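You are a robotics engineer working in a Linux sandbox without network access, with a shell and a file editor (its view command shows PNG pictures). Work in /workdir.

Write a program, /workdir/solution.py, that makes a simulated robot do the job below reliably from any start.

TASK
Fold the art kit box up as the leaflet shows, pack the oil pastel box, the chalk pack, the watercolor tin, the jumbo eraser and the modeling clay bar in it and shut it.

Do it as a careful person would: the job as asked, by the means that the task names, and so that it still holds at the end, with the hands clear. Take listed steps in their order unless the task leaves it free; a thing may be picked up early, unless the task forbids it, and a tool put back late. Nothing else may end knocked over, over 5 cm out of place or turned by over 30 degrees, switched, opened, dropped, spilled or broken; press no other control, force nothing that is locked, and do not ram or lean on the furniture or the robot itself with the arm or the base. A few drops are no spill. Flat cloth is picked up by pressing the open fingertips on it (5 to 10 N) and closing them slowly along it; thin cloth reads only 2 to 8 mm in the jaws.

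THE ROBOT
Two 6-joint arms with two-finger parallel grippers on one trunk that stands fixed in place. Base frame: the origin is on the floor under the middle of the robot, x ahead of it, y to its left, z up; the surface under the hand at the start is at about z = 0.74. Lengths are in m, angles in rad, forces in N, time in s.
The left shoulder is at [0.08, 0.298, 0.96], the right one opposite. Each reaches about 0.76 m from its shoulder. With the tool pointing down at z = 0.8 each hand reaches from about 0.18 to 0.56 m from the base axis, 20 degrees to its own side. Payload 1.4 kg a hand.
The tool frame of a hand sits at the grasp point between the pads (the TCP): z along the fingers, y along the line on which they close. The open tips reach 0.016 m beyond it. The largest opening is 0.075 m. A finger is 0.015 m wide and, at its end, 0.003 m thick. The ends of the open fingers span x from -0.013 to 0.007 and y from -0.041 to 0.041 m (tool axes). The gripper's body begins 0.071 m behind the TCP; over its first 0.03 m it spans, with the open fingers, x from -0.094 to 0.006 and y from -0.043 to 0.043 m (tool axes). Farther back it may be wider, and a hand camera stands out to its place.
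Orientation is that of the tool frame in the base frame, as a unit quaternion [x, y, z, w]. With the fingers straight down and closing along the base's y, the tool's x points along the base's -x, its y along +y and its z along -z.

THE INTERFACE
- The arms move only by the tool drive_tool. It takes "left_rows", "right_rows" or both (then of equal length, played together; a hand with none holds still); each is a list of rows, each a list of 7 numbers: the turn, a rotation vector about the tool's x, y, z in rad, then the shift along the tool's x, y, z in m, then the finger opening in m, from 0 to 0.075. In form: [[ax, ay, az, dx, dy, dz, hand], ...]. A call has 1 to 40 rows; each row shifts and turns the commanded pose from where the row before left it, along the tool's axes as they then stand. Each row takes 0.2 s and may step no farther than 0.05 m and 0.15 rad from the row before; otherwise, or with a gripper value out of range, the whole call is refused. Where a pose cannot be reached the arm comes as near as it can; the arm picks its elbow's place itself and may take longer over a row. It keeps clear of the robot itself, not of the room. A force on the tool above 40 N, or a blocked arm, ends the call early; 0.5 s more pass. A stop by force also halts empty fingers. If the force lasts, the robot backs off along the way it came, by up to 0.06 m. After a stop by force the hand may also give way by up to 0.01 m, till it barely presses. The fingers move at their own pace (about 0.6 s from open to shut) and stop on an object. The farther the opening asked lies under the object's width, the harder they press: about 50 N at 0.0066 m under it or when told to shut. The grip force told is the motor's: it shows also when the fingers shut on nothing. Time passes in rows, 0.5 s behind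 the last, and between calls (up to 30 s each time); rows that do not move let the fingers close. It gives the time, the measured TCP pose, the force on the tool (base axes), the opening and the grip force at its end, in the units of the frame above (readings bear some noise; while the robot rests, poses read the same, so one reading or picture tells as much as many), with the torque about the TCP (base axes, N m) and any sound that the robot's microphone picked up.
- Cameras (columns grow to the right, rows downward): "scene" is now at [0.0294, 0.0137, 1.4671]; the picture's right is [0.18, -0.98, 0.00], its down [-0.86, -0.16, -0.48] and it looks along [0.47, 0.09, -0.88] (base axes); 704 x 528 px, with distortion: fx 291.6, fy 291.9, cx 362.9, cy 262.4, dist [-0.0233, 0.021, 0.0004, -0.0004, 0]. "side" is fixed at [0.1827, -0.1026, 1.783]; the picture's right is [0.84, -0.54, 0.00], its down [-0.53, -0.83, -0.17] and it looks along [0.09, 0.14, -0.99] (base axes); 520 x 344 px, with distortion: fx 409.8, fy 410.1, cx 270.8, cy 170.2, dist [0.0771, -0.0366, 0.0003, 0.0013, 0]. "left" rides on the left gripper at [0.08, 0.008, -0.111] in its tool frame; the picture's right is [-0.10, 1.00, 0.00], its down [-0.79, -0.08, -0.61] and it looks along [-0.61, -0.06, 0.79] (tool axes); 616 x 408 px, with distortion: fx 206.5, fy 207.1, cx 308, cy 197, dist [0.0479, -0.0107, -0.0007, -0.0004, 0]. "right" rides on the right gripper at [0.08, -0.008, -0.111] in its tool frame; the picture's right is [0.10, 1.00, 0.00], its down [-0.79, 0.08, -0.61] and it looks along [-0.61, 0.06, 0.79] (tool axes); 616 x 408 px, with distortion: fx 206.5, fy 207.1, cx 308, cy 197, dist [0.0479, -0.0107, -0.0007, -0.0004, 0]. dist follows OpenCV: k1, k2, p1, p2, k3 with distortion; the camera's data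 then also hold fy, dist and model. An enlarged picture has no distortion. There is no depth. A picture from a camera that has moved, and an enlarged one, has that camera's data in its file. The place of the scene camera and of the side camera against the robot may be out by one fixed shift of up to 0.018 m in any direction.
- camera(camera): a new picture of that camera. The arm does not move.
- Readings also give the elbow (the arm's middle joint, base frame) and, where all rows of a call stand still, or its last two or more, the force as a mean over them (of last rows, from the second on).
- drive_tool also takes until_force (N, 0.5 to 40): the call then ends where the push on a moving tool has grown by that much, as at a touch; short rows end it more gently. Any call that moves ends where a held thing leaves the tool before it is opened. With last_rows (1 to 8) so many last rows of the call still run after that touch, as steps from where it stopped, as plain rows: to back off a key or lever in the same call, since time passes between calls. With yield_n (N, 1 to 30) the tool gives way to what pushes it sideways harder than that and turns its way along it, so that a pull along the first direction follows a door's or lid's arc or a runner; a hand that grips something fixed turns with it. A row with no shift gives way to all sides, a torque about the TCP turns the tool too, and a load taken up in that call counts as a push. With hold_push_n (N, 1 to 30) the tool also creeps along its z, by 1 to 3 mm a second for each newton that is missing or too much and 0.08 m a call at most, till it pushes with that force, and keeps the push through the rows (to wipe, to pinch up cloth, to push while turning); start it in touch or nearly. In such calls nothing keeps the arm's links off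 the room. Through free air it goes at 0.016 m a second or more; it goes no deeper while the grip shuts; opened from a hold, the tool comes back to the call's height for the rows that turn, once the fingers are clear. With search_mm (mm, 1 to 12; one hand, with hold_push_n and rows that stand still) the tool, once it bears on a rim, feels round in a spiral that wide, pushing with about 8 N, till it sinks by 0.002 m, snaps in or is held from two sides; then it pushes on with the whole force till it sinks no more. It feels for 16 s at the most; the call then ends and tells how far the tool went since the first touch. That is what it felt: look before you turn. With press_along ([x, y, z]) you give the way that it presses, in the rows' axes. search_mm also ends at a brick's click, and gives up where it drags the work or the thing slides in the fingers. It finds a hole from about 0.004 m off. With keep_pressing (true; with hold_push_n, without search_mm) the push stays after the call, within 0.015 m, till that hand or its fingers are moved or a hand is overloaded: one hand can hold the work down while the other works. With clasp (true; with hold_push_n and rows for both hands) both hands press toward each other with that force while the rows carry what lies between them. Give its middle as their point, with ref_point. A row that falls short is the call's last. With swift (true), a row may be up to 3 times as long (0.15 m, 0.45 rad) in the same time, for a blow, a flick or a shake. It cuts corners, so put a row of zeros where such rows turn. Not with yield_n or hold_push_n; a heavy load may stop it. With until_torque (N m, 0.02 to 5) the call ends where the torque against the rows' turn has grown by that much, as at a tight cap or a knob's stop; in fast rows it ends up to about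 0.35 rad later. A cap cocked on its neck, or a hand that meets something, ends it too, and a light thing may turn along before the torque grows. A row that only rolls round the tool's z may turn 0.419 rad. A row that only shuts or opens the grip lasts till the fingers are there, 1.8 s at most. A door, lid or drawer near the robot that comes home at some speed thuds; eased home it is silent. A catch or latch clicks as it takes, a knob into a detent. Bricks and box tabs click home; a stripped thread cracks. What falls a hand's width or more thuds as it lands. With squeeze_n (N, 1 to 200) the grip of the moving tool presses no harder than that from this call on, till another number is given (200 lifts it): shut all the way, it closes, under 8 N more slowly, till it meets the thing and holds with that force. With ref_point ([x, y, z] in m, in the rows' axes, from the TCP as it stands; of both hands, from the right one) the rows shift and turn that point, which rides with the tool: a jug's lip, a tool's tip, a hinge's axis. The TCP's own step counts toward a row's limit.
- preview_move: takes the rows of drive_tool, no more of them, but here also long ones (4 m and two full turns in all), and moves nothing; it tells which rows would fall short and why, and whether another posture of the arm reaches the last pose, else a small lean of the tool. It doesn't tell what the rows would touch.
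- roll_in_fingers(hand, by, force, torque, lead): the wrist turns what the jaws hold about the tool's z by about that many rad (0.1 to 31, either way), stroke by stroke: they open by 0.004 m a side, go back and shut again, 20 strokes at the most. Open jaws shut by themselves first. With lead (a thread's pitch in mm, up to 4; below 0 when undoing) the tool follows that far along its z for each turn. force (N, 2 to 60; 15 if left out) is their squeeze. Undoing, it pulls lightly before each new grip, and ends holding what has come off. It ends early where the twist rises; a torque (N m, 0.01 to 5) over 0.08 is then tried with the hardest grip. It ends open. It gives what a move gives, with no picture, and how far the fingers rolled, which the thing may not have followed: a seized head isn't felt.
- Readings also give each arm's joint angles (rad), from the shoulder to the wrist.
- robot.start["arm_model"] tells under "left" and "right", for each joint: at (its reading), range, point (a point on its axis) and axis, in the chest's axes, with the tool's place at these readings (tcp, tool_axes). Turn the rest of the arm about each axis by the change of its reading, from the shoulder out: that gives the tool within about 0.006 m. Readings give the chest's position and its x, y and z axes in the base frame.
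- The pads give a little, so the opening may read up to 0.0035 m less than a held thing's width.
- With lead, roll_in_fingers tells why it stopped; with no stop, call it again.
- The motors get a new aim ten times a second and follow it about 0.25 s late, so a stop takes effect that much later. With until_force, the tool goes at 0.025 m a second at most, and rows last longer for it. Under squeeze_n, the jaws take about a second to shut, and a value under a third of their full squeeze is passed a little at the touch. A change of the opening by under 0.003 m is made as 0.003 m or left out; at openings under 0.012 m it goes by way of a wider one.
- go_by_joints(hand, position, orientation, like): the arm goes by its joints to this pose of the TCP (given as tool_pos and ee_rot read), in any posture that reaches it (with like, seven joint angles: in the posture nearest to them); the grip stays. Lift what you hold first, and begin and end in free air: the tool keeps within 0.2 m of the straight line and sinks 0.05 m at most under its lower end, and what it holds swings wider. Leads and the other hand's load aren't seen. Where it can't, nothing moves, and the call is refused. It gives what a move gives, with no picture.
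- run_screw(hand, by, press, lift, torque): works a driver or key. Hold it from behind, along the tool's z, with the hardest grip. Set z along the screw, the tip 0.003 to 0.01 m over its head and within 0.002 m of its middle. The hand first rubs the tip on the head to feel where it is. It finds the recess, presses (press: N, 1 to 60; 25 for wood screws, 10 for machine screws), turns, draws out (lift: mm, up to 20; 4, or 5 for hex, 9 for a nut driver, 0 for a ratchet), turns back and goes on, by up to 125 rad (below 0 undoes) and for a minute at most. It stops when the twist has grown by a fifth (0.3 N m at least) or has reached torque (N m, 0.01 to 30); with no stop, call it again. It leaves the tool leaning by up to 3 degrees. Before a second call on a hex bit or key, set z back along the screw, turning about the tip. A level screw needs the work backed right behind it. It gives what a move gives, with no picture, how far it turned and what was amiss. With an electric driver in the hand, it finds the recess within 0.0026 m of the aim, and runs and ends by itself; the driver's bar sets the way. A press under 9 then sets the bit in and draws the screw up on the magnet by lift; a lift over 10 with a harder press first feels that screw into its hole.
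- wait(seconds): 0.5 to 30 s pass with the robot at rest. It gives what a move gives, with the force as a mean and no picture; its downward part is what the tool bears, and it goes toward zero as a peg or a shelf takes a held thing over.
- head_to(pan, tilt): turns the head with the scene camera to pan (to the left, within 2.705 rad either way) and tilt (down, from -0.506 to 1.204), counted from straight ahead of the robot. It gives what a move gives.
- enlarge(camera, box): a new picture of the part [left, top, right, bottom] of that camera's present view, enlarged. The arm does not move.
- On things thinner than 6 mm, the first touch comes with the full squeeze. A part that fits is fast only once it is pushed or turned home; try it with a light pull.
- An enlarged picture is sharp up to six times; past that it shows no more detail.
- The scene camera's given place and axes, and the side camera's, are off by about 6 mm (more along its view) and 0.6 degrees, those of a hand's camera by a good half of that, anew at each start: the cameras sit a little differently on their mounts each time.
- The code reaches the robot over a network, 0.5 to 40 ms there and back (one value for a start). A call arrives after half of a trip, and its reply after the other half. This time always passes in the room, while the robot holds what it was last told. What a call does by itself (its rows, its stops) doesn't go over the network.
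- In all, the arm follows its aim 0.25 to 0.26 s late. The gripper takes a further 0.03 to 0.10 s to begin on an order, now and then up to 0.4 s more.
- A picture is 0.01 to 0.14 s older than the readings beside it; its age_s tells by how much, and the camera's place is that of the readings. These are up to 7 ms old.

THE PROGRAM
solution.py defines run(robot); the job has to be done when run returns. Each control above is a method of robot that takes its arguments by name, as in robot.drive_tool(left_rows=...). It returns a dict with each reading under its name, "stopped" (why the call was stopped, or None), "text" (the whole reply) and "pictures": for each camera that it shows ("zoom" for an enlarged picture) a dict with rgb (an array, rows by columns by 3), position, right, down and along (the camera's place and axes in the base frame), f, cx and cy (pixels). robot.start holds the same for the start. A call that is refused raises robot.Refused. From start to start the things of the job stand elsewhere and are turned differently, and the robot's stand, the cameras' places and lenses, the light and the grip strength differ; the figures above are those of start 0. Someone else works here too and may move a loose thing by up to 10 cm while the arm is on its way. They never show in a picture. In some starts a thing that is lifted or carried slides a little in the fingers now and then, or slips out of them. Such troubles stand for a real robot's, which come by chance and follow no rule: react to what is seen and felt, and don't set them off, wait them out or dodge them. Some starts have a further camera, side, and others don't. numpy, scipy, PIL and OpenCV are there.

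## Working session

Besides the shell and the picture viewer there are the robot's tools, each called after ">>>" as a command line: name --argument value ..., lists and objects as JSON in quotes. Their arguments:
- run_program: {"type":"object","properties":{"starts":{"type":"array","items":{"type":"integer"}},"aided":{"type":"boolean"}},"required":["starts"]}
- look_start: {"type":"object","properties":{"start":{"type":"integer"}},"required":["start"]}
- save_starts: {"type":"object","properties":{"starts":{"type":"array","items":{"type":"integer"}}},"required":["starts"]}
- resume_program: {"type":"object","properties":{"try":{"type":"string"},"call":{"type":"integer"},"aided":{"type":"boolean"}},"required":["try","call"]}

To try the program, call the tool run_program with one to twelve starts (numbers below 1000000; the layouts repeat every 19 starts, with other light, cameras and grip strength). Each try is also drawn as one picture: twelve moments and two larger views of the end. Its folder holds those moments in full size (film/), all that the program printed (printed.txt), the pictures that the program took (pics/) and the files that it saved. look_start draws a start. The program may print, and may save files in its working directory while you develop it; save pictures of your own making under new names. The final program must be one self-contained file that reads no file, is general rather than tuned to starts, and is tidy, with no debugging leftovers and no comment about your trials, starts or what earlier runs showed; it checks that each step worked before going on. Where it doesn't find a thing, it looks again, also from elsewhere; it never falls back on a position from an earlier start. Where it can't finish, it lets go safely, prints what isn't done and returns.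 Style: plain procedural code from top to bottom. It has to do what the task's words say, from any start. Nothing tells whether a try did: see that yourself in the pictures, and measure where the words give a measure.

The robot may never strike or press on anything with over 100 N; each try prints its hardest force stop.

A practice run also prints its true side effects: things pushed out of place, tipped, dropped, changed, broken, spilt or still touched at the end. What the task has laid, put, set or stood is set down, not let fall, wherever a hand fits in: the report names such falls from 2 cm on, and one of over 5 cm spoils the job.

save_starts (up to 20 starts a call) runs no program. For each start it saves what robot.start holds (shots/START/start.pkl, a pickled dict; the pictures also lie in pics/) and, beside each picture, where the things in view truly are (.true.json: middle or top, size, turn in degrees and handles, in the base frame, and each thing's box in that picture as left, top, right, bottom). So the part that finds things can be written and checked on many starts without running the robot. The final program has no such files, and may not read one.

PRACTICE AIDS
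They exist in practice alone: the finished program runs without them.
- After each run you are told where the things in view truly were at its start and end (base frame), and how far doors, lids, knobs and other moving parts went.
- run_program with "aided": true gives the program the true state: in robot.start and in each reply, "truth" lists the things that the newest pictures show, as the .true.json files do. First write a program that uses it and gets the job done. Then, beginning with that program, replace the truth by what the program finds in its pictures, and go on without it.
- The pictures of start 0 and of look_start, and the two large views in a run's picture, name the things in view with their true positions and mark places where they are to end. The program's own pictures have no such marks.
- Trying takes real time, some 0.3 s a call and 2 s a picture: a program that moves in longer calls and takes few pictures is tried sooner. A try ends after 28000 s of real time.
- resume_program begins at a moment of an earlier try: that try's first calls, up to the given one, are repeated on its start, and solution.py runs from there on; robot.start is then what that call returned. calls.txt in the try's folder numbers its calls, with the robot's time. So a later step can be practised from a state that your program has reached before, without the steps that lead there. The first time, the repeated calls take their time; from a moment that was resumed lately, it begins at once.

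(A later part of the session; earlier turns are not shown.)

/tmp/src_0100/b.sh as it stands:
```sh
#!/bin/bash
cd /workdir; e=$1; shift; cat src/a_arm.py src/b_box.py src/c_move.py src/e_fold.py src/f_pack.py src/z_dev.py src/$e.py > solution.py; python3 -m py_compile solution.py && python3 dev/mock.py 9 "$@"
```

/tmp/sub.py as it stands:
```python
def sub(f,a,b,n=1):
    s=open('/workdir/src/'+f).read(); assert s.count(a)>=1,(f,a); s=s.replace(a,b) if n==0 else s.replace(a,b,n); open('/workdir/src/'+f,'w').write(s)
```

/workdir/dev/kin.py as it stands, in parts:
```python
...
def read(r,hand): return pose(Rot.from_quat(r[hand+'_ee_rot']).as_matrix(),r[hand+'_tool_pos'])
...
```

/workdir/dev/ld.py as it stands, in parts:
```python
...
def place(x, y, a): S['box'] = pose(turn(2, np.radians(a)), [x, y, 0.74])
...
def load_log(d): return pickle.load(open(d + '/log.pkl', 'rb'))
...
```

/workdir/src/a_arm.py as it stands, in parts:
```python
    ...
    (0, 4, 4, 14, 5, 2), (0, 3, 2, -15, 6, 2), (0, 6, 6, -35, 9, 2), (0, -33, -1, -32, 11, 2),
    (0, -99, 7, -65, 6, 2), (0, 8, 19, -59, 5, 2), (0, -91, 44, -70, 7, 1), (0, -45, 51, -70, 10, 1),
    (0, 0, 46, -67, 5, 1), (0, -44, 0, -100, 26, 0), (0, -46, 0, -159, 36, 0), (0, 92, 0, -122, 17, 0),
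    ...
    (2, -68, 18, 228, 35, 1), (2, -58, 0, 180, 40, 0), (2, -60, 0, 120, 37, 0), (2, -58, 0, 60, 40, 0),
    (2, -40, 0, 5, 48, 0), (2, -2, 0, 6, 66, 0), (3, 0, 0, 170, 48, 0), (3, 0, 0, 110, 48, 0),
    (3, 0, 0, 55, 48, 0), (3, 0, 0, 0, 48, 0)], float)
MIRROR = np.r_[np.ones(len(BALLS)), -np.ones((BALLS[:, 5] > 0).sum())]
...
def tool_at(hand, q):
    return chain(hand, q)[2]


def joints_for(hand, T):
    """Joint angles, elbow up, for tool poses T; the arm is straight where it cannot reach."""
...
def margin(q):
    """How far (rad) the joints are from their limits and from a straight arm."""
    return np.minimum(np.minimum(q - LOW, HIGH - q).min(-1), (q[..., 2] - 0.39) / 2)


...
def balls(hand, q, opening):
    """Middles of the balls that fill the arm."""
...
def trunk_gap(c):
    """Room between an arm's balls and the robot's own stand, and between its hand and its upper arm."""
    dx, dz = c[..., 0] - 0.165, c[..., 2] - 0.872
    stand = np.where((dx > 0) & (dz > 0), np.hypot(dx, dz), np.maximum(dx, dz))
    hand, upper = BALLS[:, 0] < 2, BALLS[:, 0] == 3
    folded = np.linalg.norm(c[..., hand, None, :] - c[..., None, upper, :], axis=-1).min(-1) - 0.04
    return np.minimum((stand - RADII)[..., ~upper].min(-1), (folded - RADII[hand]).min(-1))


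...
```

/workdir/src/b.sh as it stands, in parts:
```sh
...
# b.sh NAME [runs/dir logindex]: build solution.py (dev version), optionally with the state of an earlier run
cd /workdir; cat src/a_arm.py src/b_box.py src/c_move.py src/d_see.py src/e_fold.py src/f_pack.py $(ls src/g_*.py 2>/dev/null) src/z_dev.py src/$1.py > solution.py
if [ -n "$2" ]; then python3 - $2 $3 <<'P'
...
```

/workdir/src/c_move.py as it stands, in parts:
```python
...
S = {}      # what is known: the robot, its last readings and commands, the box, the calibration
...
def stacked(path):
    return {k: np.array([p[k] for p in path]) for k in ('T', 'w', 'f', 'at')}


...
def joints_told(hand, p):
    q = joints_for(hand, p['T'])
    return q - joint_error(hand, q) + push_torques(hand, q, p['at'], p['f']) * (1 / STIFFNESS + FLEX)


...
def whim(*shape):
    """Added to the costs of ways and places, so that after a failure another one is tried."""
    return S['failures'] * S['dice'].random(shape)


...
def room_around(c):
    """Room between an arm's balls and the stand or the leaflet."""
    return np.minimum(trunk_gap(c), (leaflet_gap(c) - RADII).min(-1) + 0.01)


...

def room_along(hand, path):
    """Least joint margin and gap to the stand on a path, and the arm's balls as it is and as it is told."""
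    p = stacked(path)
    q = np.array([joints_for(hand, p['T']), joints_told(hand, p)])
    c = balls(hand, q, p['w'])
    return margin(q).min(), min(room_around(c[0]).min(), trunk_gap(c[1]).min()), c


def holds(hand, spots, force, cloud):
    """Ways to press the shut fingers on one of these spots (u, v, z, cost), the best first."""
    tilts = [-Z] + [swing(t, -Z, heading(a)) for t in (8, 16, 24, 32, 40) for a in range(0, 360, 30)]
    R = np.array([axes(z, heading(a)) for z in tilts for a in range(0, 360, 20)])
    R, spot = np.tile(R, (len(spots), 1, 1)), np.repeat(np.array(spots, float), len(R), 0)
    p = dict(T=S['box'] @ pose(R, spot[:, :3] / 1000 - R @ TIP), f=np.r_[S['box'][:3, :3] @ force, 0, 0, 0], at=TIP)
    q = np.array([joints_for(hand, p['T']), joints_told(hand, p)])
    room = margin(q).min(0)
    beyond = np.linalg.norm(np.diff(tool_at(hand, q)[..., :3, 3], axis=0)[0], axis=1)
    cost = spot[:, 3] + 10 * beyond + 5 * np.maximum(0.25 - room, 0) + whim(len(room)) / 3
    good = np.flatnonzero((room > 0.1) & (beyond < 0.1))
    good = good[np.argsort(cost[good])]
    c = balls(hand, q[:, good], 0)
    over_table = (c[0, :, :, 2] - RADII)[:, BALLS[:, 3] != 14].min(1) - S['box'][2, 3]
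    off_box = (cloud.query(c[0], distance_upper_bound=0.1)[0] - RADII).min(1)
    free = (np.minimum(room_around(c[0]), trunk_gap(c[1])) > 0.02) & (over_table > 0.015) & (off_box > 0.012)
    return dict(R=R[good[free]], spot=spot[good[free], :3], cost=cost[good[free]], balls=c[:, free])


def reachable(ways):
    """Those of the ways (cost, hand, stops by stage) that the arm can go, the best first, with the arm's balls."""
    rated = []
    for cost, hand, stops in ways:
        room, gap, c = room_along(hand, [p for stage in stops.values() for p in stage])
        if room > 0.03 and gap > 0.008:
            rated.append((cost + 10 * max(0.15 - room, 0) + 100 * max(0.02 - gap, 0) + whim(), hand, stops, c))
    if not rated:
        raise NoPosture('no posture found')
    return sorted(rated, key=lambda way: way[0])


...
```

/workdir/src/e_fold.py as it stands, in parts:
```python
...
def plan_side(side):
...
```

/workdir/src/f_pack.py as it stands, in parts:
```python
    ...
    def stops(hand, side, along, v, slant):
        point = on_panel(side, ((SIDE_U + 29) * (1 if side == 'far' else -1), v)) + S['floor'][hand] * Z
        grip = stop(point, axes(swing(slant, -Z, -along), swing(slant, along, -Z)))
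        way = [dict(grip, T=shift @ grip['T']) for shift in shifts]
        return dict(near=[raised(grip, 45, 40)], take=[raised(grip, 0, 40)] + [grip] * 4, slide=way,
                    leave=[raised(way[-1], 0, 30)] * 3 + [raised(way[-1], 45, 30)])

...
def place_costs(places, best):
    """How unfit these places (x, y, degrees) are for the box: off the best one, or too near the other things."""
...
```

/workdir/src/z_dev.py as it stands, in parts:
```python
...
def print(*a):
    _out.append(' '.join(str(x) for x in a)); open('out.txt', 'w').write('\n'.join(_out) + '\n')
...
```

```bash
cd /workdir; python3 - <<'E'
exec(open('/tmp/sub.py').read())
f='a_arm.py'
sub(f,"""    (0, -99, 7, -65, 6, 2), (0, 8, 19""","""    (0, -55, 1, -43, 10, 2), (0, -77, 4, -54, 8, 2), (0, -68, 47, -70, 8, 1), (0, -22, 48, -69, 7, 1),
    (0, -99, 7, -65, 6, 2), (0, 8, 19""")
sub(f,"""(2, -2, 0, 6, 66, 0), (3, 0, 0, 170, 48, 0), (3, 0, 0, 110, 48, 0),
    (3, 0, 0, 55, 48, 0), (3, 0, 0, 0, 48, 0)]""","""(2, -2, 0, 6, 70, 0), (3, 0, 0, 170, 62, 0), (3, 0, 0, 110, 58, 0),
    (3, 0, 0, 55, 55, 0), (3, 0, 0, 0, 55, 0)]""")
sub(f,"c[..., 0] - 0.165,","c[..., 0] - 0.172,")
f='c_move.py'
sub(f,"""    q = np.array([joints_for(hand, p['T']), joints_told(hand, p)])
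    room = margin(q).min(0)
    beyond = np.linalg.norm(np.diff(tool_at(hand, q)[..., :3, 3], axis=0)[0], axis=1)
""","""    q = np.array([joints_for(hand, p['T']), joints_told(hand, p), joints_told(hand, dict(p, f=p['f'] * np.r_[Z, Z]))])
    room, beyond = margin(q).min(0), overreach(hand, q)
""")
sub(f,"c = balls(hand, q[:, good], 0)","c = balls(hand, q[:2, good], 0)")
sub(f,'''def room_along(hand, path):
    """Least joint margin and gap to the stand on a path, and the arm's balls as it is and as it is told."""
    p = stacked(path)
    q = np.array([joints_for(hand, p['T']), joints_told(hand, p)])
    c = balls(hand, q, p['w'])
    return margin(q).min(), min(room_around(c[0]).min(), trunk_gap(c[1]).min()), c
''','''def overreach(hand, q):
    """How far the tool is told to go (q[1:]) beyond where it is (q[0]); by too much, the arm counts as blocked."""
    places = tool_at(hand, q)[..., :3, 3]
    return np.linalg.norm(places[1:] - places[0], axis=-1).max(0)
''')
sub(f,'''        room, gap, c = room_along(hand, [p for stage in stops.values() for p in stage])
        if room > 0.03 and gap > 0.008:
            rated.append((cost + 10 * max(0.15 - room, 0) + 100 * max(0.02 - gap, 0) + whim(), hand, stops, c))
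''','''        p = stacked([p for stage in stops.values() for p in stage])
        q = np.array([joints_for(hand, p['T']), joints_told(hand, p)])
        room = margin(q).min()
        if room > 0.03:
            c = balls(hand, q, p['w'])
            gap = min(room_around(c[0]).min(), trunk_gap(c[1]).min())
            cost += 10 * max(0.15 - room, 0) + 100 * max(0.015 - gap, 0) + 80 * max(overreach(hand, q).max() - 0.095, 0)
            rated += [(cost + whim(), hand, stops, c)] * int(gap > 0.005)
''')
E
grep -n room_along src/[a-g]*.py; cat > /tmp/t22.py <<'E'
exec(open('/workdir/dev/ld.py').read())
L=load_log('runs/094_start10'); S.update(L[84]['S']); S['failures']=0; print(S['leaflet'][:2,3],S['first x'])
def c(name,ang):
    S['angles']=S['angles']|ang
    try: p=plan_side(name); return f"{p['cost']:.1f}{p['hand'][0]}"
    except Trouble: return ' -- '
y=float(sys.argv[1])
for a in (-24,-16,-8,0,8,16):
    s=f'{y} {a:3d} '
    for x in (0.385,0.41,0.435):
        place(x,y,a); pc=place_costs(np.array([[x,y,a]]),np.array([x,y,a]))[1][0]
        s+=f"| {x} pc{pc:.1f} {c('near',{'near':0})} {c('near',{'near':13})} "
    print(s)
E
export OMP_NUM_THREADS=1; time (python3 /tmp/t22.py -0.19 > /tmp/o1.txt & python3 /tmp/t22.py -0.24 > /tmp/o2.txt; wait); cat /tmp/o1.txt /tmp/o2.txt
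```

```text
[ 0.56 -0.14] 0.34622046833326203
-0.19 -24 | 0.385 pc12.2 2.1l 1.9l | 0.41 pc17.0 2.9l 1.4l | 0.435 pc21.4 3.0l 1.5l 
-0.19 -16 | 0.385 pc9.9  --   --  | 0.41 pc14.7 3.0l 1.6l | 0.435 pc19.8 2.6l 1.8l 
-0.19  -8 | 0.385 pc8.3  --  3.3r | 0.41 pc13.8 2.2l 1.6l | 0.435 pc16.9 1.9l 1.6l 
-0.19   0 | 0.385 pc5.2  --  2.5r | 0.41 pc9.9 1.8l 1.5l | 0.435 pc13.9 1.7l 1.5l 
-0.19   8 | 0.385 pc5.3  --  1.9r | 0.41 pc7.5 1.8l 1.7l | 0.435 pc11.5 1.6l 1.8l 
-0.19  16 | 0.385 pc7.5  --  1.7r | 0.41 pc12.3 1.9l 1.8r | 0.435 pc17.8 3.0l 1.9l 
[ 0.56 -0.14] 0.34622046833326203
-0.24 -24 | 0.385 pc4.7 4.2l 2.3l | 0.41 pc9.7 3.2l 1.9l | 0.435 pc14.6 3.4l  --  
-0.24 -16 | 0.385 pc3.2  --   --  | 0.41 pc8.2 3.2l 2.3l | 0.435 pc13.1 3.4l  --  
-0.24  -8 | 0.385 pc1.4  --   --  | 0.41 pc6.3 2.7l 1.7l | 0.435 pc11.2  --   --  
-0.24   0 | 0.385 pc0.0  --   --  | 0.41 pc3.8  --  1.7l | 0.435 pc8.7  --   --  
-0.24   8 | 0.385 pc0.0  --   --  | 0.41 pc0.6  --  2.1l | 0.435 pc5.5  --   --  
-0.24  16 | 0.385 pc0.9  --   --  | 0.41 pc5.2  --  3.5l | 0.435 pc9.5  --   --  
real	0m59.511s
user	1m12.550s
sys	0m14.861s
```

```bash
cd /workdir; wc -l src/*.py; cat src/b.sh; cat src/a_arm.py src/b_box.py
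```

```text
   172 src/a_arm.py
    97 src/b_box.py
   316 src/c_move.py
   352 src/d_see.py
   407 src/e_fold.py
   262 src/f_pack.py
    79 src/g_main.py
     5 src/x1.py
    14 src/x10.py
     3 src/x11.py
     5 src/x2.py
    32 src/x3.py
    36 src/x4.py
    12 src/x5.py
     5 src/x6.py
    33 src/x7.py
     4 src/x8.py
    16 src/x9.py
   116 src/z_dev.py
  1966 total
#!/bin/bash
# b.sh NAME [runs/dir logindex]: build solution.py (dev version), optionally with the state of an earlier run
cd /workdir; cat src/a_arm.py src/b_box.py src/c_move.py src/d_see.py src/e_fold.py src/f_pack.py $(ls src/g_*.py 2>/dev/null) src/z_dev.py src/$1.py > solution.py
if [ -n "$2" ]; then python3 - $2 $3 <<'P'
import sys, pickle, base64, zlib
e = pickle.load(open(sys.argv[1] + '/log.pkl', 'rb'))[int(sys.argv[2])]
s = open('solution.py').read().replace('RESUME = None', 'RESUME = ' + repr(base64.b64encode(zlib.compress(pickle.dumps((e['S'], e['TRUE']))))))
open('solution.py', 'w').write(s)
P
python3 dev/at.py $2 $3; fi
python3 -m pyflakes solution.py 2>/dev/null | grep -v redefinition; python3 -m py_compile solution.py
import re
from contextlib import suppress

import cv2
import numpy as np
from scipy.ndimage import gaussian_filter, label, map_coordinates, maximum_filter, median_filter
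from scipy.spatial import cKDTree
from scipy.spatial.distance import cdist
from scipy.spatial.transform import Rotation

# ---------------------------------------------------------------- the arms

HANDS = ('left', 'right')
OTHER = {'left': 'right', 'right': 'left'}
SIGN = {'left': np.array([-1, 1, 1, 1, -1, -1.]), 'right': np.ones(6)}
ROOT = {'left': np.array([0.06, 0.3, 0.96]), 'right': np.array([0.06, -0.3, 0.96])}
LOW = np.array([-2.583, -1.536, 0.035, -1.536, 0.035, -2.059])
HIGH = np.array([3.019, 2.059, 3.054, 1.536, 3.107, 2.059])
WRIST_TO_TCP = np.array([0.044, 0, 0.1663])
STIFFNESS = np.array([80, 80, 80, 10, 10.5, 10])            # of the joints' drives, N m / rad
FLEX = np.radians([0.05, 0.05, 0.06, 0.4, 0.4, 0.4])        # give beyond the encoders, rad / N m
SAG = np.radians([0, 0.1, 0.1, 0.5, 0, 0])                  # the same under the arm's own weight
LAG = np.radians([0.32, 0.8, 0.55, 0.45, 0.45, 0.42])       # by which friction holds a joint back
TIP = np.array([0.001, 0, 0.016])                           # end of the shut fingers, tool axes
TABLE = 0.74
U, V, Z = np.eye(3)

# Balls that fill an arm: link (0 tool, 1 wrist, 2 forearm, 3 upper arm), middle and radius in mm, and
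# 1 if there is a mirrored twin, 2 if both ride on the fingers.
BALLS = np.array([
    (0, 4, 4, 14, 5, 2), (0, 3, 2, -15, 6, 2), (0, 6, 6, -35, 9, 2), (0, -33, -1, -32, 11, 2),
    (0, -55, 1, -43, 10, 2), (0, -77, 4, -54, 8, 2), (0, -68, 47, -70, 8, 1), (0, -22, 48, -69, 7, 1),
    (0, -99, 7, -65, 6, 2), (0, 8, 19, -59, 5, 2), (0, -91, 44, -70, 7, 1), (0, -45, 51, -70, 10, 1),
    (0, 0, 46, -67, 5, 1), (0, -44, 0, -100, 26, 0), (0, -46, 0, -159, 36, 0), (0, 92, 0, -122, 17, 0),
    (0, 52, 0, -113, 15, 0), (1, -2, 0, 14, 53, 0), (1, 14, 0, 68, 29, 0), (1, -74, 0, 85, 30, 0),
    (1, -68, 0, 53, 36, 0), (1, -84, 19, 79, 18, 1), (1, -40, 17, 99, 18, 1), (1, -39, 14, 23, 22, 1),
    (2, -68, 18, 228, 35, 1), (2, -58, 0, 180, 40, 0), (2, -60, 0, 120, 37, 0), (2, -58, 0, 60, 40, 0),
    (2, -40, 0, 5, 48, 0), (2, -2, 0, 6, 70, 0), (3, 0, 0, 170, 62, 0), (3, 0, 0, 110, 58, 0),
    (3, 0, 0, 55, 55, 0), (3, 0, 0, 0, 55, 0)], float)
MIRROR = np.r_[np.ones(len(BALLS)), -np.ones((BALLS[:, 5] > 0).sum())]
BALLS = np.r_[BALLS, BALLS[BALLS[:, 5] > 0]]
RADII = BALLS[:, 4] / 1000


def turn(axis, angle):
    """Rotation matrices about a coordinate axis (0, 1 or 2)."""
    c, s = np.cos(angle), np.sin(angle)
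    i, j = (axis + 1) % 3, (axis + 2) % 3
    R = np.zeros(np.shape(angle) + (3, 3))
    R[..., axis, axis] = 1
    R[..., i, i] = R[..., j, j] = c
    R[..., i, j], R[..., j, i] = -s, s
    return R


def pose(R, p):
    T = np.zeros(np.broadcast_shapes(np.shape(R)[:-2], np.shape(p)[:-1]) + (4, 4))
    T[..., :3, :3], T[..., :3, 3], T[..., 3, 3] = R, p, 1
    return T


def carry(T, p):
    """Points p, given in the frame T, in the frame that T is given in."""
    return (T[..., :3, :3] @ np.asarray(p, float)[..., None])[..., 0] + T[..., :3, 3]


def unit(v):
    return np.asarray(v, float) / np.linalg.norm(v, axis=-1, keepdims=True)


def swing(degrees, start, toward=Z):
    """The direction `start`, turned by so many degrees toward another, square to it."""
    a = np.radians(degrees)
    return np.cos(a) * np.asarray(start, float) + np.sin(a) * np.asarray(toward, float)


def heading(degrees):
    return swing(degrees, U, V)


def axes(z, x):
    """Tool axes with the fingers along z and x as near to the given one as can be."""
    z = unit(z)
    y = unit(np.cross(z, x))
    return np.stack([np.cross(y, z), y, np.broadcast_to(z, y.shape)], -1)


def chain(hand, q):
    """For joint angles q: a point on each joint's axis, the axes, and the tool's pose."""
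    a = q * SIGN[hand]
    R1 = turn(2, a[..., 0])
    R2 = R1 @ turn(1, a[..., 1])
    R3 = R2 @ turn(1, a[..., 2])
    R4 = R3 @ turn(1, a[..., 3])
    R5 = R4 @ turn(0, SIGN[hand][4] * (q[..., 4] - np.pi / 2))
    R6 = R5 @ turn(2, a[..., 5])
    shoulder = ROOT[hand] + R1 @ [0.02, 0, 0]
    elbow = shoulder + R2 @ [0, 0, 0.264]
    bend = elbow + R3 @ [-0.06, 0, 0.245]
    wrist = bend + R4 @ [0, 0, 0.074]
    points = np.stack([ROOT[hand] + 0 * wrist, shoulder, elbow, bend, wrist, wrist], -2)
    lines = np.stack([R1[..., 2], R1[..., 1], R1[..., 1], R1[..., 1], R4[..., 0], R5[..., 2]], -2)
    return points, lines * SIGN[hand][:, None], pose(R6, wrist + R6 @ WRIST_TO_TCP)


def tool_at(hand, q):
    return chain(hand, q)[2]


def joints_for(hand, T):
    """Joint angles, elbow up, for tool poses T; the arm is straight where it cannot reach."""
    R = T[..., :3, :3]
    w = T[..., :3, 3] - R @ WRIST_TO_TCP - ROOT[hand]
    yaw = np.arctan2(w[..., 1], w[..., 0])
    M = turn(2, -yaw) @ R
    pitch = np.arctan2(M[..., 0, 2], M[..., 2, 2]) % (2 * np.pi)
    r = np.hypot(w[..., 0], w[..., 1]) - 0.02 - 0.074 * np.sin(pitch)
    z = w[..., 2] - 0.074 * np.cos(pitch)
    upper, fore = 0.264, np.hypot(0.245, 0.06)
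    b = np.arccos(np.clip((r * r + z * z - upper ** 2 - fore ** 2) / (2 * upper * fore), -1, 1))
    q2 = np.arctan2(r, z) - np.arctan2(fore * np.sin(b), upper + fore * np.cos(b))
    q3 = b + np.arctan2(0.06, 0.245)
    q = np.stack([yaw, q2, q3, pitch - q2 - q3, -np.arcsin(np.clip(M[..., 1, 2], -1, 1)),
                  np.arctan2(M[..., 1, 0], M[..., 1, 1])], -1)
    return q * SIGN[hand] + [0, 0, 0, 0, np.pi / 2, 0]


def margin(q):
    """How far (rad) the joints are from their limits and from a straight arm."""
    return np.minimum(np.minimum(q - LOW, HIGH - q).min(-1), (q[..., 2] - 0.39) / 2)


def weight_torques(hand, q):
    points, lines, T = chain(hand, q)
    middles = np.stack([(points[..., k, :] + points[..., k + 1, :]) / 2 for k in (1, 2, 3, 4)]
                       + [carry(T, [-0.044, 0, -0.09])], -2)
    masses = np.array([1.24, 0.85, 0.46, 0.35, 0.65]) * (np.arange(6)[:, None] <= np.arange(1, 6))
    moments = np.cross(middles[..., None, :, :] - points[..., None, :], -9.81 * Z)
    return np.einsum('jk,...jki,...ji->...j', masses, moments, lines)


def push_torques(hand, q, at, load):
    """Joint torques for a force at the tool point `at` and a moment (six numbers)."""
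    points, lines, T = chain(hand, q)
    arms = np.cross(lines, carry(T, at)[..., None, :] - points)
    return (np.concatenate([arms, lines], -1) * load[..., None, :]).sum(-1)


def balls(hand, q, opening):
    """Middles of the balls that fill the arm."""
    points, _, T = chain(hand, q)
    R1, pitch = turn(2, SIGN[hand][0] * q[..., 0]), np.cumsum(q[..., 1:4], -1)
    links = np.stack([T] + [pose(R1 @ turn(1, pitch[..., k - 1]), points[..., k, :]) for k in (3, 2, 1)], -3)
    c = np.broadcast_to(BALLS[:, 1:4] / 1000, q.shape[:-1] + (len(BALLS), 3)).copy()
    c[..., 1] = (c[..., 1] + (BALLS[:, 5] == 2) * np.asarray(opening)[..., None] / 2) * MIRROR
    return carry(links[..., BALLS[:, 0].astype(int), :, :], c)


def trunk_gap(c):
    """Room between an arm's balls and the robot's own stand, and between its hand and its upper arm."""
    dx, dz = c[..., 0] - 0.172, c[..., 2] - 0.872
    stand = np.where((dx > 0) & (dz > 0), np.hypot(dx, dz), np.maximum(dx, dz))
    hand, upper = BALLS[:, 0] < 2, BALLS[:, 0] == 3
    folded = np.linalg.norm(c[..., hand, None, :] - c[..., None, upper, :], axis=-1).min(-1) - 0.04
    return np.minimum((stand - RADII)[..., ~upper].min(-1), (folded - RADII[hand]).min(-1))


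def arm_gap(a, b):
    """Room between each arm posture in a and all of the other arm's postures in b."""
    d = cdist(a.reshape(-1, 3), b.reshape(-1, 3)) - np.tile(RADII, len(b))
    return (d.min(1).reshape(len(a), -1) - RADII).min(1) + 0.008


# ---------------------------------------------------------------- the box
# Box frame: origin under the middle of the floor, u along the front wall and away from the robot,
# v toward the front wall, z up. Lengths in this frame are in mm.

CARD = 3.0
SIDE_U, FRONT_V, EAR_V, WALL = 111.2, 91.6, 88.2, 53.1


def mirrored(half):
    return half + [(-u, v) for u, v in half[::-1]]


def blank():
    """Panels of the flat blank: name -> (parent, point on the crease, way out from it, outline)."""
    panels = {
        'floor': (None, (0, 0), U, mirrored([(111.2, -91.6), (111.2, 91.6)])),
        'front': ('floor', (0, 91.6), V, mirrored([(112, 91.6), (112, 144.7)])),
        'top': ('front', (0, 144.7), V, mirrored([(108.5, 144.7), (108.5, 151.1)])),
        'inner': ('top', (0, 151.1), V, mirrored([(108.3, 151.1), (105.5, 201.3), (78, 201.3), (76.5, 204.3),
                                                  (45.5, 204.3), (44, 201.3)])),
        'back': ('floor', (0, -91.6), -V, mirrored([(111, -144.8), (111, -91.6)])),
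        'lid': ('back', (0, -144.8), -V, mirrored([(107, -317.5), (107, -144.8)])),
        'flap': ('lid', (0, -317.5), -V, mirrored([(90.3, -361.7), (102, -317.5)]))}
    for side, s in (('far', 1), ('near', -1)):
        wall = [(111.2, -88.2), (163.8, -88.2), (163.8, 88.2), (111.2, 88.2)]
        wing = [(107, -310), (151.5, -293), (151.5, -200), (139, -177), (127, -161), (117, -154), (107, -151)]
        ear = [(114.5, 88.2), (162.3, 88.2), (162.3, 127), (152, 147.5), (114.5, 147.5)]
        panels[side] = ('floor', (s * 111.2, 0), s * U, [(s * u, v) for u, v in wall])
        panels[side + ' wing'] = ('lid', (s * 107, 0), s * U, [(s * u, v) for u, v in wing])
        for end, e in (('front', 1), ('back', -1)):
            panels[f'{side} {end}'] = (side, (0, e * 88.2), e * V, [(s * u, e * v) for u, v in ear])
    return panels


PANELS = blank()


def panel_frames(angles):
    """For crease angles in degrees: where each panel has gone from the flat blank, in the box frame."""
    frames = {}
    for name, (parent, point, out, _) in PANELS.items():
        R = turn(int(out[0] != 0), np.radians(angles.get(name, 0)) * (out[1] - out[0]))
        hinge = np.array([*point, CARD / 2])
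        frames[name] = frames[parent] @ pose(R, hinge - R @ hinge) if parent else np.eye(4)
    return frames


def inside(outline, points):
    a = np.array(outline, float)
    b = np.roll(a, -1, 0)
    u, v = points[..., :1], points[..., 1:2]
    spans = (a[:, 1] > v) != (b[:, 1] > v)
    cut = a[:, 0] + (v - a[:, 1]) * (b[:, 0] - a[:, 0]) / (b[:, 1] - a[:, 1] + 1e-9)
    return (spans & (u < cut)).sum(-1) % 2 == 1


def panel_points(name, step=8):
    a = np.array(PANELS[name][3], float)
    grid = np.mgrid[a[:, 0].min() + 1:a[:, 0].max():step, a[:, 1].min() + 1:a[:, 1].max():step].reshape(2, -1).T
    rim = [np.linspace(p, q, int(np.linalg.norm(q - p) / step) + 2) for p, q in zip(a, np.roll(a, -1, 0))]
    flat = np.concatenate([grid[inside(a, grid)], *rim])
    return np.c_[flat, np.full(len(flat), CARD / 2)]


PANEL_POINTS = {name: panel_points(name) for name in PANELS}



def blank_map():
    """Which panel covers each square millimetre of the flat blank, or -1."""
    grid = np.mgrid[-400:400, -400:400].transpose(1, 2, 0) + 0.5
    return np.max([np.where(inside(panel[3], grid), k, -1) for k, panel in enumerate(PANELS.values())], 0)


BLANK_MAP = blank_map()


def panel_at(points):
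    cell = np.clip(points[..., :2] + 400, 0, 799).astype(int)
    return BLANK_MAP[cell[..., 0], cell[..., 1]]


def rim_points(step=5):
    """Points on the panels' outlines: place, outward direction, panel, and the panel beyond (-1 at a cut edge)."""
    rows = []
    for k, (_, _, _, outline) in enumerate(PANELS.values()):
        a = np.array(outline, float)
        for p, q in zip(a, np.roll(a, -1, 0)):
            count, out = int(np.linalg.norm(q - p) / step), unit([q[1] - p[1], p[0] - q[0]])
            out = -out if inside(a, (p + q) / 2 + out) else out
            rows += [(*(p + (i + 0.5) / count * (q - p)), CARD / 2, *out, 0, k) for i in range(count)]
    rows = np.array(rows)
    return rows[:, :3], rows[:, 3:6], rows[:, 6].astype(int), panel_at(rows[:, :3] + 1.2 * rows[:, 3:6])


RIM, RIM_OUT, RIM_PANEL, RIM_BEYOND = rim_points()
```

```bash
cd /workdir; cat src/c_move.py
```

```text
# ---------------------------------------------------------------- moving
# A stop on a hand's way is a dict: the tool's true pose T, the opening w, and the force f that
# the tool point `at` is to exert there. The soft joints are told so much beyond it as that takes.

class Trouble(Exception):
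    """A step did not go as it should."""


class NoPosture(Trouble):
    """The arms cannot get there."""


S = {}      # what is known: the robot, its last readings and commands, the box, the calibration


def stop(point, R, w=0, force=(0, 0, 0), finger=0, other=(0, 0, 0)):
    """The fingertip at a point (box frame); finger: +1 or -1 for the pad of one finger, 0 for the middle.
    `other` is the force that the other finger exerts."""
    at = TIP + finger * w / 2000 * V
    T = pose(R, np.asarray(point, float) / 1000 - R @ at)
    load = np.array([np.add(force, other), np.cross(-finger * w / 1000 * R[:, 1], other)])
    return dict(T=S['box'] @ T, w=w / 1000, f=(load @ S['box'][:3, :3].T).ravel(), at=at)


def stacked(path):
    return {k: np.array([p[k] for p in path]) for k in ('T', 'w', 'f', 'at')}


def joint_error(hand, q):
    """By how much the joints truly stand beyond their readings."""
    return S['offset'][hand] + S['sag'][hand] * weight_torques(hand, q)


def joints_told(hand, p):
    q = joints_for(hand, p['T'])
    return q - joint_error(hand, q) + push_torques(hand, q, p['at'], p['f']) * (1 / STIFFNESS + FLEX)


def read_pose(hand):
    r = S['reading']
    return pose(Rotation.from_quat(r[hand + '_ee_rot']).as_matrix(), r[hand + '_tool_pos'])


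def joints_under_load(hand):
    """The joints' readings, less what they give under the push of the tool."""
    q = joints_for(hand, read_pose(hand))
    return q - FLEX * STIFFNESS * (joints_for(hand, S['told'][hand]) - q - LAG * S['slip'][hand])


def true_pose(hand):
    q = joints_under_load(hand)
    return tool_at(hand, q + joint_error(hand, q))


def in_box(points):
    return carry(np.linalg.inv(S['box']), points) * 1000


def in_room(points):
    return carry(S['box'], np.asarray(points, float) / 1000)


def fingertip(hand):
    return in_box(carry(true_pose(hand), S['aim'][hand]['at']))


def start_from_reading(hand):
    S['told'][hand] = read_pose(hand)
    S['slip'][hand] = np.zeros(6)
    w = S['aim'][hand]['w'] if hand in S['aim'] else min(S['reading'][hand + '_gripper_width'], 0.075)
    S['aim'][hand] = dict(T=true_pose(hand), w=w, f=np.zeros(6), at=TIP)


def call(name, **arguments):
    reply = getattr(S['robot'], name)(**arguments)
    if 'left_tool_pos' in reply:
        S['reading'] = reply
    return reply


def distance(A, B):
    return np.linalg.norm(A[:3, 3] - B[:3, 3]), Rotation.from_matrix(A[:3, :3].T @ B[:3, :3]).magnitude()


def between(A, B, t):
    spin = Rotation.from_matrix(A[:3, :3].T @ B[:3, :3]).as_rotvec()
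    return pose(A[:3, :3] @ Rotation.from_rotvec(t * spin).as_matrix(), A[:3, 3] + t * (B[:3, 3] - A[:3, 3]))


def blend(a, b, t):
    p = {k: a[k] + (b[k] - a[k]) * t for k in ('w', 'f', 'at')}
    p['T'] = between(a['T'], b['T'], t)
    p['T'][:3, 3] += (1 - t) * carry(a['T'], a['at']) + t * carry(b['T'], b['at']) - carry(p['T'], p['at'])
    return p


def rows_for(poses, openings, start):
    steps = np.linalg.inv(np.array([start] + poses[:-1])) @ np.array(poses)
    spins = Rotation.from_matrix(steps[:, :3, :3]).as_rotvec()
    return np.c_[spins, steps[:, :3, 3], np.clip(openings, 0, 0.075)].tolist()


def play(states, holding, options):
    """Drive through these states (hand -> told pose, aim, friction) in rows of the allowed size."""
    rows, before = [], S['told']
    for state in states:
        splits = int(max(max(np.array(distance(before[h], state[h][0])) / [0.0495, 0.149]) for h in state)) + 1
        rows += [{h: (between(before[h], told, k / splits), aim, slip) for h, (told, aim, slip) in state.items()}
                 for k in range(1, splits + 1)]
        before = {h: state[h][0] for h in state}
    for first in range(0, len(rows), 40):
        part = rows[first:first + 40]
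        arguments = {h + '_rows': rows_for([row[h][0] for row in part], [row[h][1]['w'] for row in part],
                                           S['told'][h]) for h in part[0]}
        answer = S['robot'].preview_move(**arguments)['text']
        if 'fall short' in answer:
            raise Trouble('no way for the arms: ' + answer[:200])
        stopped = call('drive_tool', **arguments, **options)['stopped']
        done = re.search(r'row (\d+)', stopped or '')
        done = min(int(done[1]), len(part)) if done else len(part)
        for h in part[0]:
            S['told'][h], S['aim'][h], S['slip'][h] = part[done - 1][h]
        if stopped:
            idle = {h: (S['told'][h], S['aim'][h], S['slip'][h]) for h in HANDS}
            for h in HANDS:
                start_from_reading(h)
            if holding or 'left the tool' not in stopped:
                raise Trouble(stopped)
            return play([idle | row for row in rows[first + done:]] or [idle], holding, options)


def go(paths, step=30, rest=0, holding=False, **options):
    """Play the hands' paths (hand -> list of stops) together, so many mm a row at most."""
    aim, slip = ({h: S[k][h] for h in paths} for k in ('aim', 'slip'))
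    states = []
    for i in range(max(len(path) for path in paths.values())):
        begin, end = dict(aim), {h: path[min(i, len(path) - 1)] for h, path in paths.items()}
        parts = max(np.ceil(max(np.array([*distance(begin[h]['T'], end[h]['T']),
                                          np.linalg.norm(begin[h]['f'] - end[h]['f'])])
                                / [step / 1000, 0.125, 3])) for h in paths)
        for t in np.arange(1, max(parts, 1) + 1) / max(parts, 1):
            states.append({})
            for h in paths:
                p = blend(begin[h], end[h], t)
                moved = joints_for(h, p['T']) - joints_for(h, aim[h]['T'])
                aim[h], slip[h] = p, np.clip(slip[h] + moved / 0.002, -1, 1)
                q = joints_told(h, p) + LAG * slip[h]
                if min(margin(q), margin(joints_for(h, p['T']))) < 0.005:
                    raise Trouble(f'the {h} hand cannot reach')
                states[-1][h] = tool_at(h, q), p, slip[h]
    play(states + states[-1:] * rest, holding, options)


def move(hand, *path, **options):
    go({hand: path}, **options)


def raised(p, mm, w=None):
    """The same stop, higher and with no push."""
    return dict(p, T=pose(np.eye(3), mm / 1000 * Z) @ p['T'], f=np.zeros(6), w=p['w'] if w is None else w / 1000)


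def parked(hand):
    """Out of the scene camera's way, with the hand's camera on the box."""
    s = 1 if hand == 'left' else -1
    R = axes([0.3, -0.22 * s, -0.8], heading(180 - 30 * s))
    return dict(T=pose(R, [0.33, 0.4 * s - 0.1, TABLE + 0.28]), w=0, f=np.zeros(6), at=TIP)


def aloft(hand, p, height):
    """The stop raised to this height at least, as near to that as the joints allow."""
    p = raised(p, 1000 * max(height - carry(p['T'], TIP)[2], 0))
    q = np.clip(joints_for(hand, p['T']), LOW + [0.1, 0.1, 0.5, 0.1, 0.1, 0.05], HIGH - [0.1, 0.1, 0.1, 0.1, 0.1, 0.05])
    return dict(p, T=tool_at(hand, q))


def flight(hand, start, goal, height, count):
    """Up to a safe height, across by the joints, and down to the goal."""
    up, over = aloft(hand, start, height), aloft(hand, goal, height)
    q = np.linspace(joints_for(hand, up['T']), joints_for(hand, over['T']), count + 1)[1:]
    return [up] + [aloft(hand, dict(over, T=T), height) for T in tool_at(hand, q)] + [goal]


def least_gap(starts, paths):
    """Least room between the arms while they play these paths together."""
    count, c = max(len(path) for path in paths.values()), {}
    for h in HANDS:
        path = [starts[h]] + paths.get(h, [])
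        p = stacked(path + path[-1:] * (count + 1 - len(path)))
        q = joints_told(h, p)
        c[h] = balls(h, np.linspace(q[:-1], q[1:], 4)[1:], np.maximum(p['w'][:-1], p['w'][1:]))
    apart = np.linalg.norm(c['left'][..., None, :] - c['right'][..., None, :, :], axis=-1)
    return (apart - RADII - RADII[:, None]).min() + 0.008


def travel(goals):
    """Take hands (hand -> stop) through free air: together if there is room, else one after the other."""
    height = in_room([0, 0, max(120, 45 + max(carry(frame, PANEL_POINTS[name])[:, 2].max()
                                              for name, frame in panel_frames(S['angles']).items()))])[2]
    orders = [[goals]]
    for h in goals:
        mine, others = {h: goals[h]}, {k: goals[k] for k in goals if k != h}
        orders += [[mine, others], [{h: parked(h)}, others, mine]]
    rated = []
    for order in orders:
        now, legs, gap = dict(S['aim']), [], 1
        for leg in filter(None, order):
            turns = max(np.abs(joints_for(h, now[h]['T']) - joints_for(h, leg[h]['T'])).max() for h in leg)
            legs.append({h: flight(h, now[h], leg[h], height, int(turns / 0.1) + 1) for h in leg})
            gap = min(gap, least_gap(now, legs[-1]))
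            now.update(leg)
        rated.append((min(gap, 0.02) - 0.001 * len(legs), legs))
    for paths in max(rated, key=lambda way: way[0])[1]:
        go(paths, step=45)


def let_go():
    """Take the push off each hand that is down, open it a little and draw it back."""
    for hand in HANDS:
        loose = raised(S['aim'][hand], 0, max(1000 * S['aim'][hand]['w'], S['reading'][hand + '_gripper_width'] * 1000 + 8))
        loose['w'] = min(loose['w'], 0.075)
        if distance(loose['T'], parked(hand)['T'])[0] > 0.03:
            for away in (raised(dict(loose, T=loose['T'] @ pose(np.eye(3), -0.045 * Z)), 10), raised(loose, 30)):
                with suppress(Trouble):
                    move(hand, loose, loose, away, step=15, squeeze_n=200)
                    break


# ---------------------------------------------------------------- choosing postures

def whim(*shape):
    """Added to the costs of ways and places, so that after a failure another one is tried."""
    return S['failures'] * S['dice'].random(shape)


def leaflet_gap(points):
    """How far these points lie in front of the leaflet, which leans back from its foot, or beside it."""
    x, y, z = np.moveaxis(carry(np.linalg.inv(S['leaflet']), points), -1, 0)
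    return np.maximum(0.4 * z - x, np.abs(y) - S['leaflet width'] / 2)


def room_around(c):
    """Room between an arm's balls and the stand or the leaflet."""
    return np.minimum(trunk_gap(c), (leaflet_gap(c) - RADII).min(-1) + 0.01)


def box_cloud(*states, names=PANELS):
    """These panels where they stand off the table, in each set of crease angles, for distance queries."""
    points = [carry(frame, PANEL_POINTS[name]) for angles in states
              for name, frame in panel_frames(angles).items() if name in names]
    points = np.concatenate(points)
    return cKDTree(in_room(np.r_[points[points[:, 2] > 8], [[0, 0, 2000]]]))


def overreach(hand, q):
    """How far the tool is told to go (q[1:]) beyond where it is (q[0]); by too much, the arm counts as blocked."""
    places = tool_at(hand, q)[..., :3, 3]
    return np.linalg.norm(places[1:] - places[0], axis=-1).max(0)


def holds(hand, spots, force, cloud):
    """Ways to press the shut fingers on one of these spots (u, v, z, cost), the best first."""
    tilts = [-Z] + [swing(t, -Z, heading(a)) for t in (8, 16, 24, 32, 40) for a in range(0, 360, 30)]
    R = np.array([axes(z, heading(a)) for z in tilts for a in range(0, 360, 20)])
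    R, spot = np.tile(R, (len(spots), 1, 1)), np.repeat(np.array(spots, float), len(R), 0)
    p = dict(T=S['box'] @ pose(R, spot[:, :3] / 1000 - R @ TIP), f=np.r_[S['box'][:3, :3] @ force, 0, 0, 0], at=TIP)
    q = np.array([joints_for(hand, p['T']), joints_told(hand, p), joints_told(hand, dict(p, f=p['f'] * np.r_[Z, Z]))])
    room, beyond = margin(q).min(0), overreach(hand, q)
    cost = spot[:, 3] + 10 * beyond + 5 * np.maximum(0.25 - room, 0) + whim(len(room)) / 3
    good = np.flatnonzero((room > 0.1) & (beyond < 0.1))
    good = good[np.argsort(cost[good])]
    c = balls(hand, q[:2, good], 0)
    over_table = (c[0, :, :, 2] - RADII)[:, BALLS[:, 3] != 14].min(1) - S['box'][2, 3]
    off_box = (cloud.query(c[0], distance_upper_bound=0.1)[0] - RADII).min(1)
    free = (np.minimum(room_around(c[0]), trunk_gap(c[1])) > 0.02) & (over_table > 0.015) & (off_box > 0.012)
    return dict(R=R[good[free]], spot=spot[good[free], :3], cost=cost[good[free]], balls=c[:, free])


def reachable(ways):
    """Those of the ways (cost, hand, stops by stage) that the arm can go, the best first, with the arm's balls."""
    rated = []
    for cost, hand, stops in ways:
        p = stacked([p for stage in stops.values() for p in stage])
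        q = np.array([joints_for(hand, p['T']), joints_told(hand, p)])
        room = margin(q).min()
        if room > 0.03:
            c = balls(hand, q, p['w'])
            gap = min(room_around(c[0]).min(), trunk_gap(c[1]).min())
            cost += 10 * max(0.15 - room, 0) + 100 * max(0.015 - gap, 0) + 80 * max(overreach(hand, q).max() - 0.095, 0)
            rated += [(cost + whim(), hand, stops, c)] * int(gap > 0.005)
    if not rated:
        raise NoPosture('no posture found')
    return sorted(rated, key=lambda way: way[0])


def choose(ways, spots, force, cloud):
    """Of these ways the best one, with a hold of the other hand that keeps clear."""
    best, options = (np.inf,), {}
    for cost, hand, tag, c in reachable(ways)[:40]:
        if hand not in options:
            options[hand] = holds(OTHER[hand], spots, force, cloud)
        hold = options[hand]
        for first in range(0, min(len(hold['cost']), 3000), 300):
            part = slice(first, first + 300)
            if cost + hold['cost'][first] > best[0]:
                break
            gap = np.minimum(arm_gap(hold['balls'][0, part], c[0]), arm_gap(hold['balls'][1, part], c[1]))
            total = cost + hold['cost'][part] + 100 * np.maximum(0.022 - gap, 0) + 1e3 * (gap < 0.01)
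            k = total.argmin()
            if total[k] < best[0]:
                best = (total[k], hand, tag, hold['spot'][first + k], hold['R'][first + k], gap[k])
    if best[0] > 1e3:
        raise NoPosture('no posture found')
    return best
```

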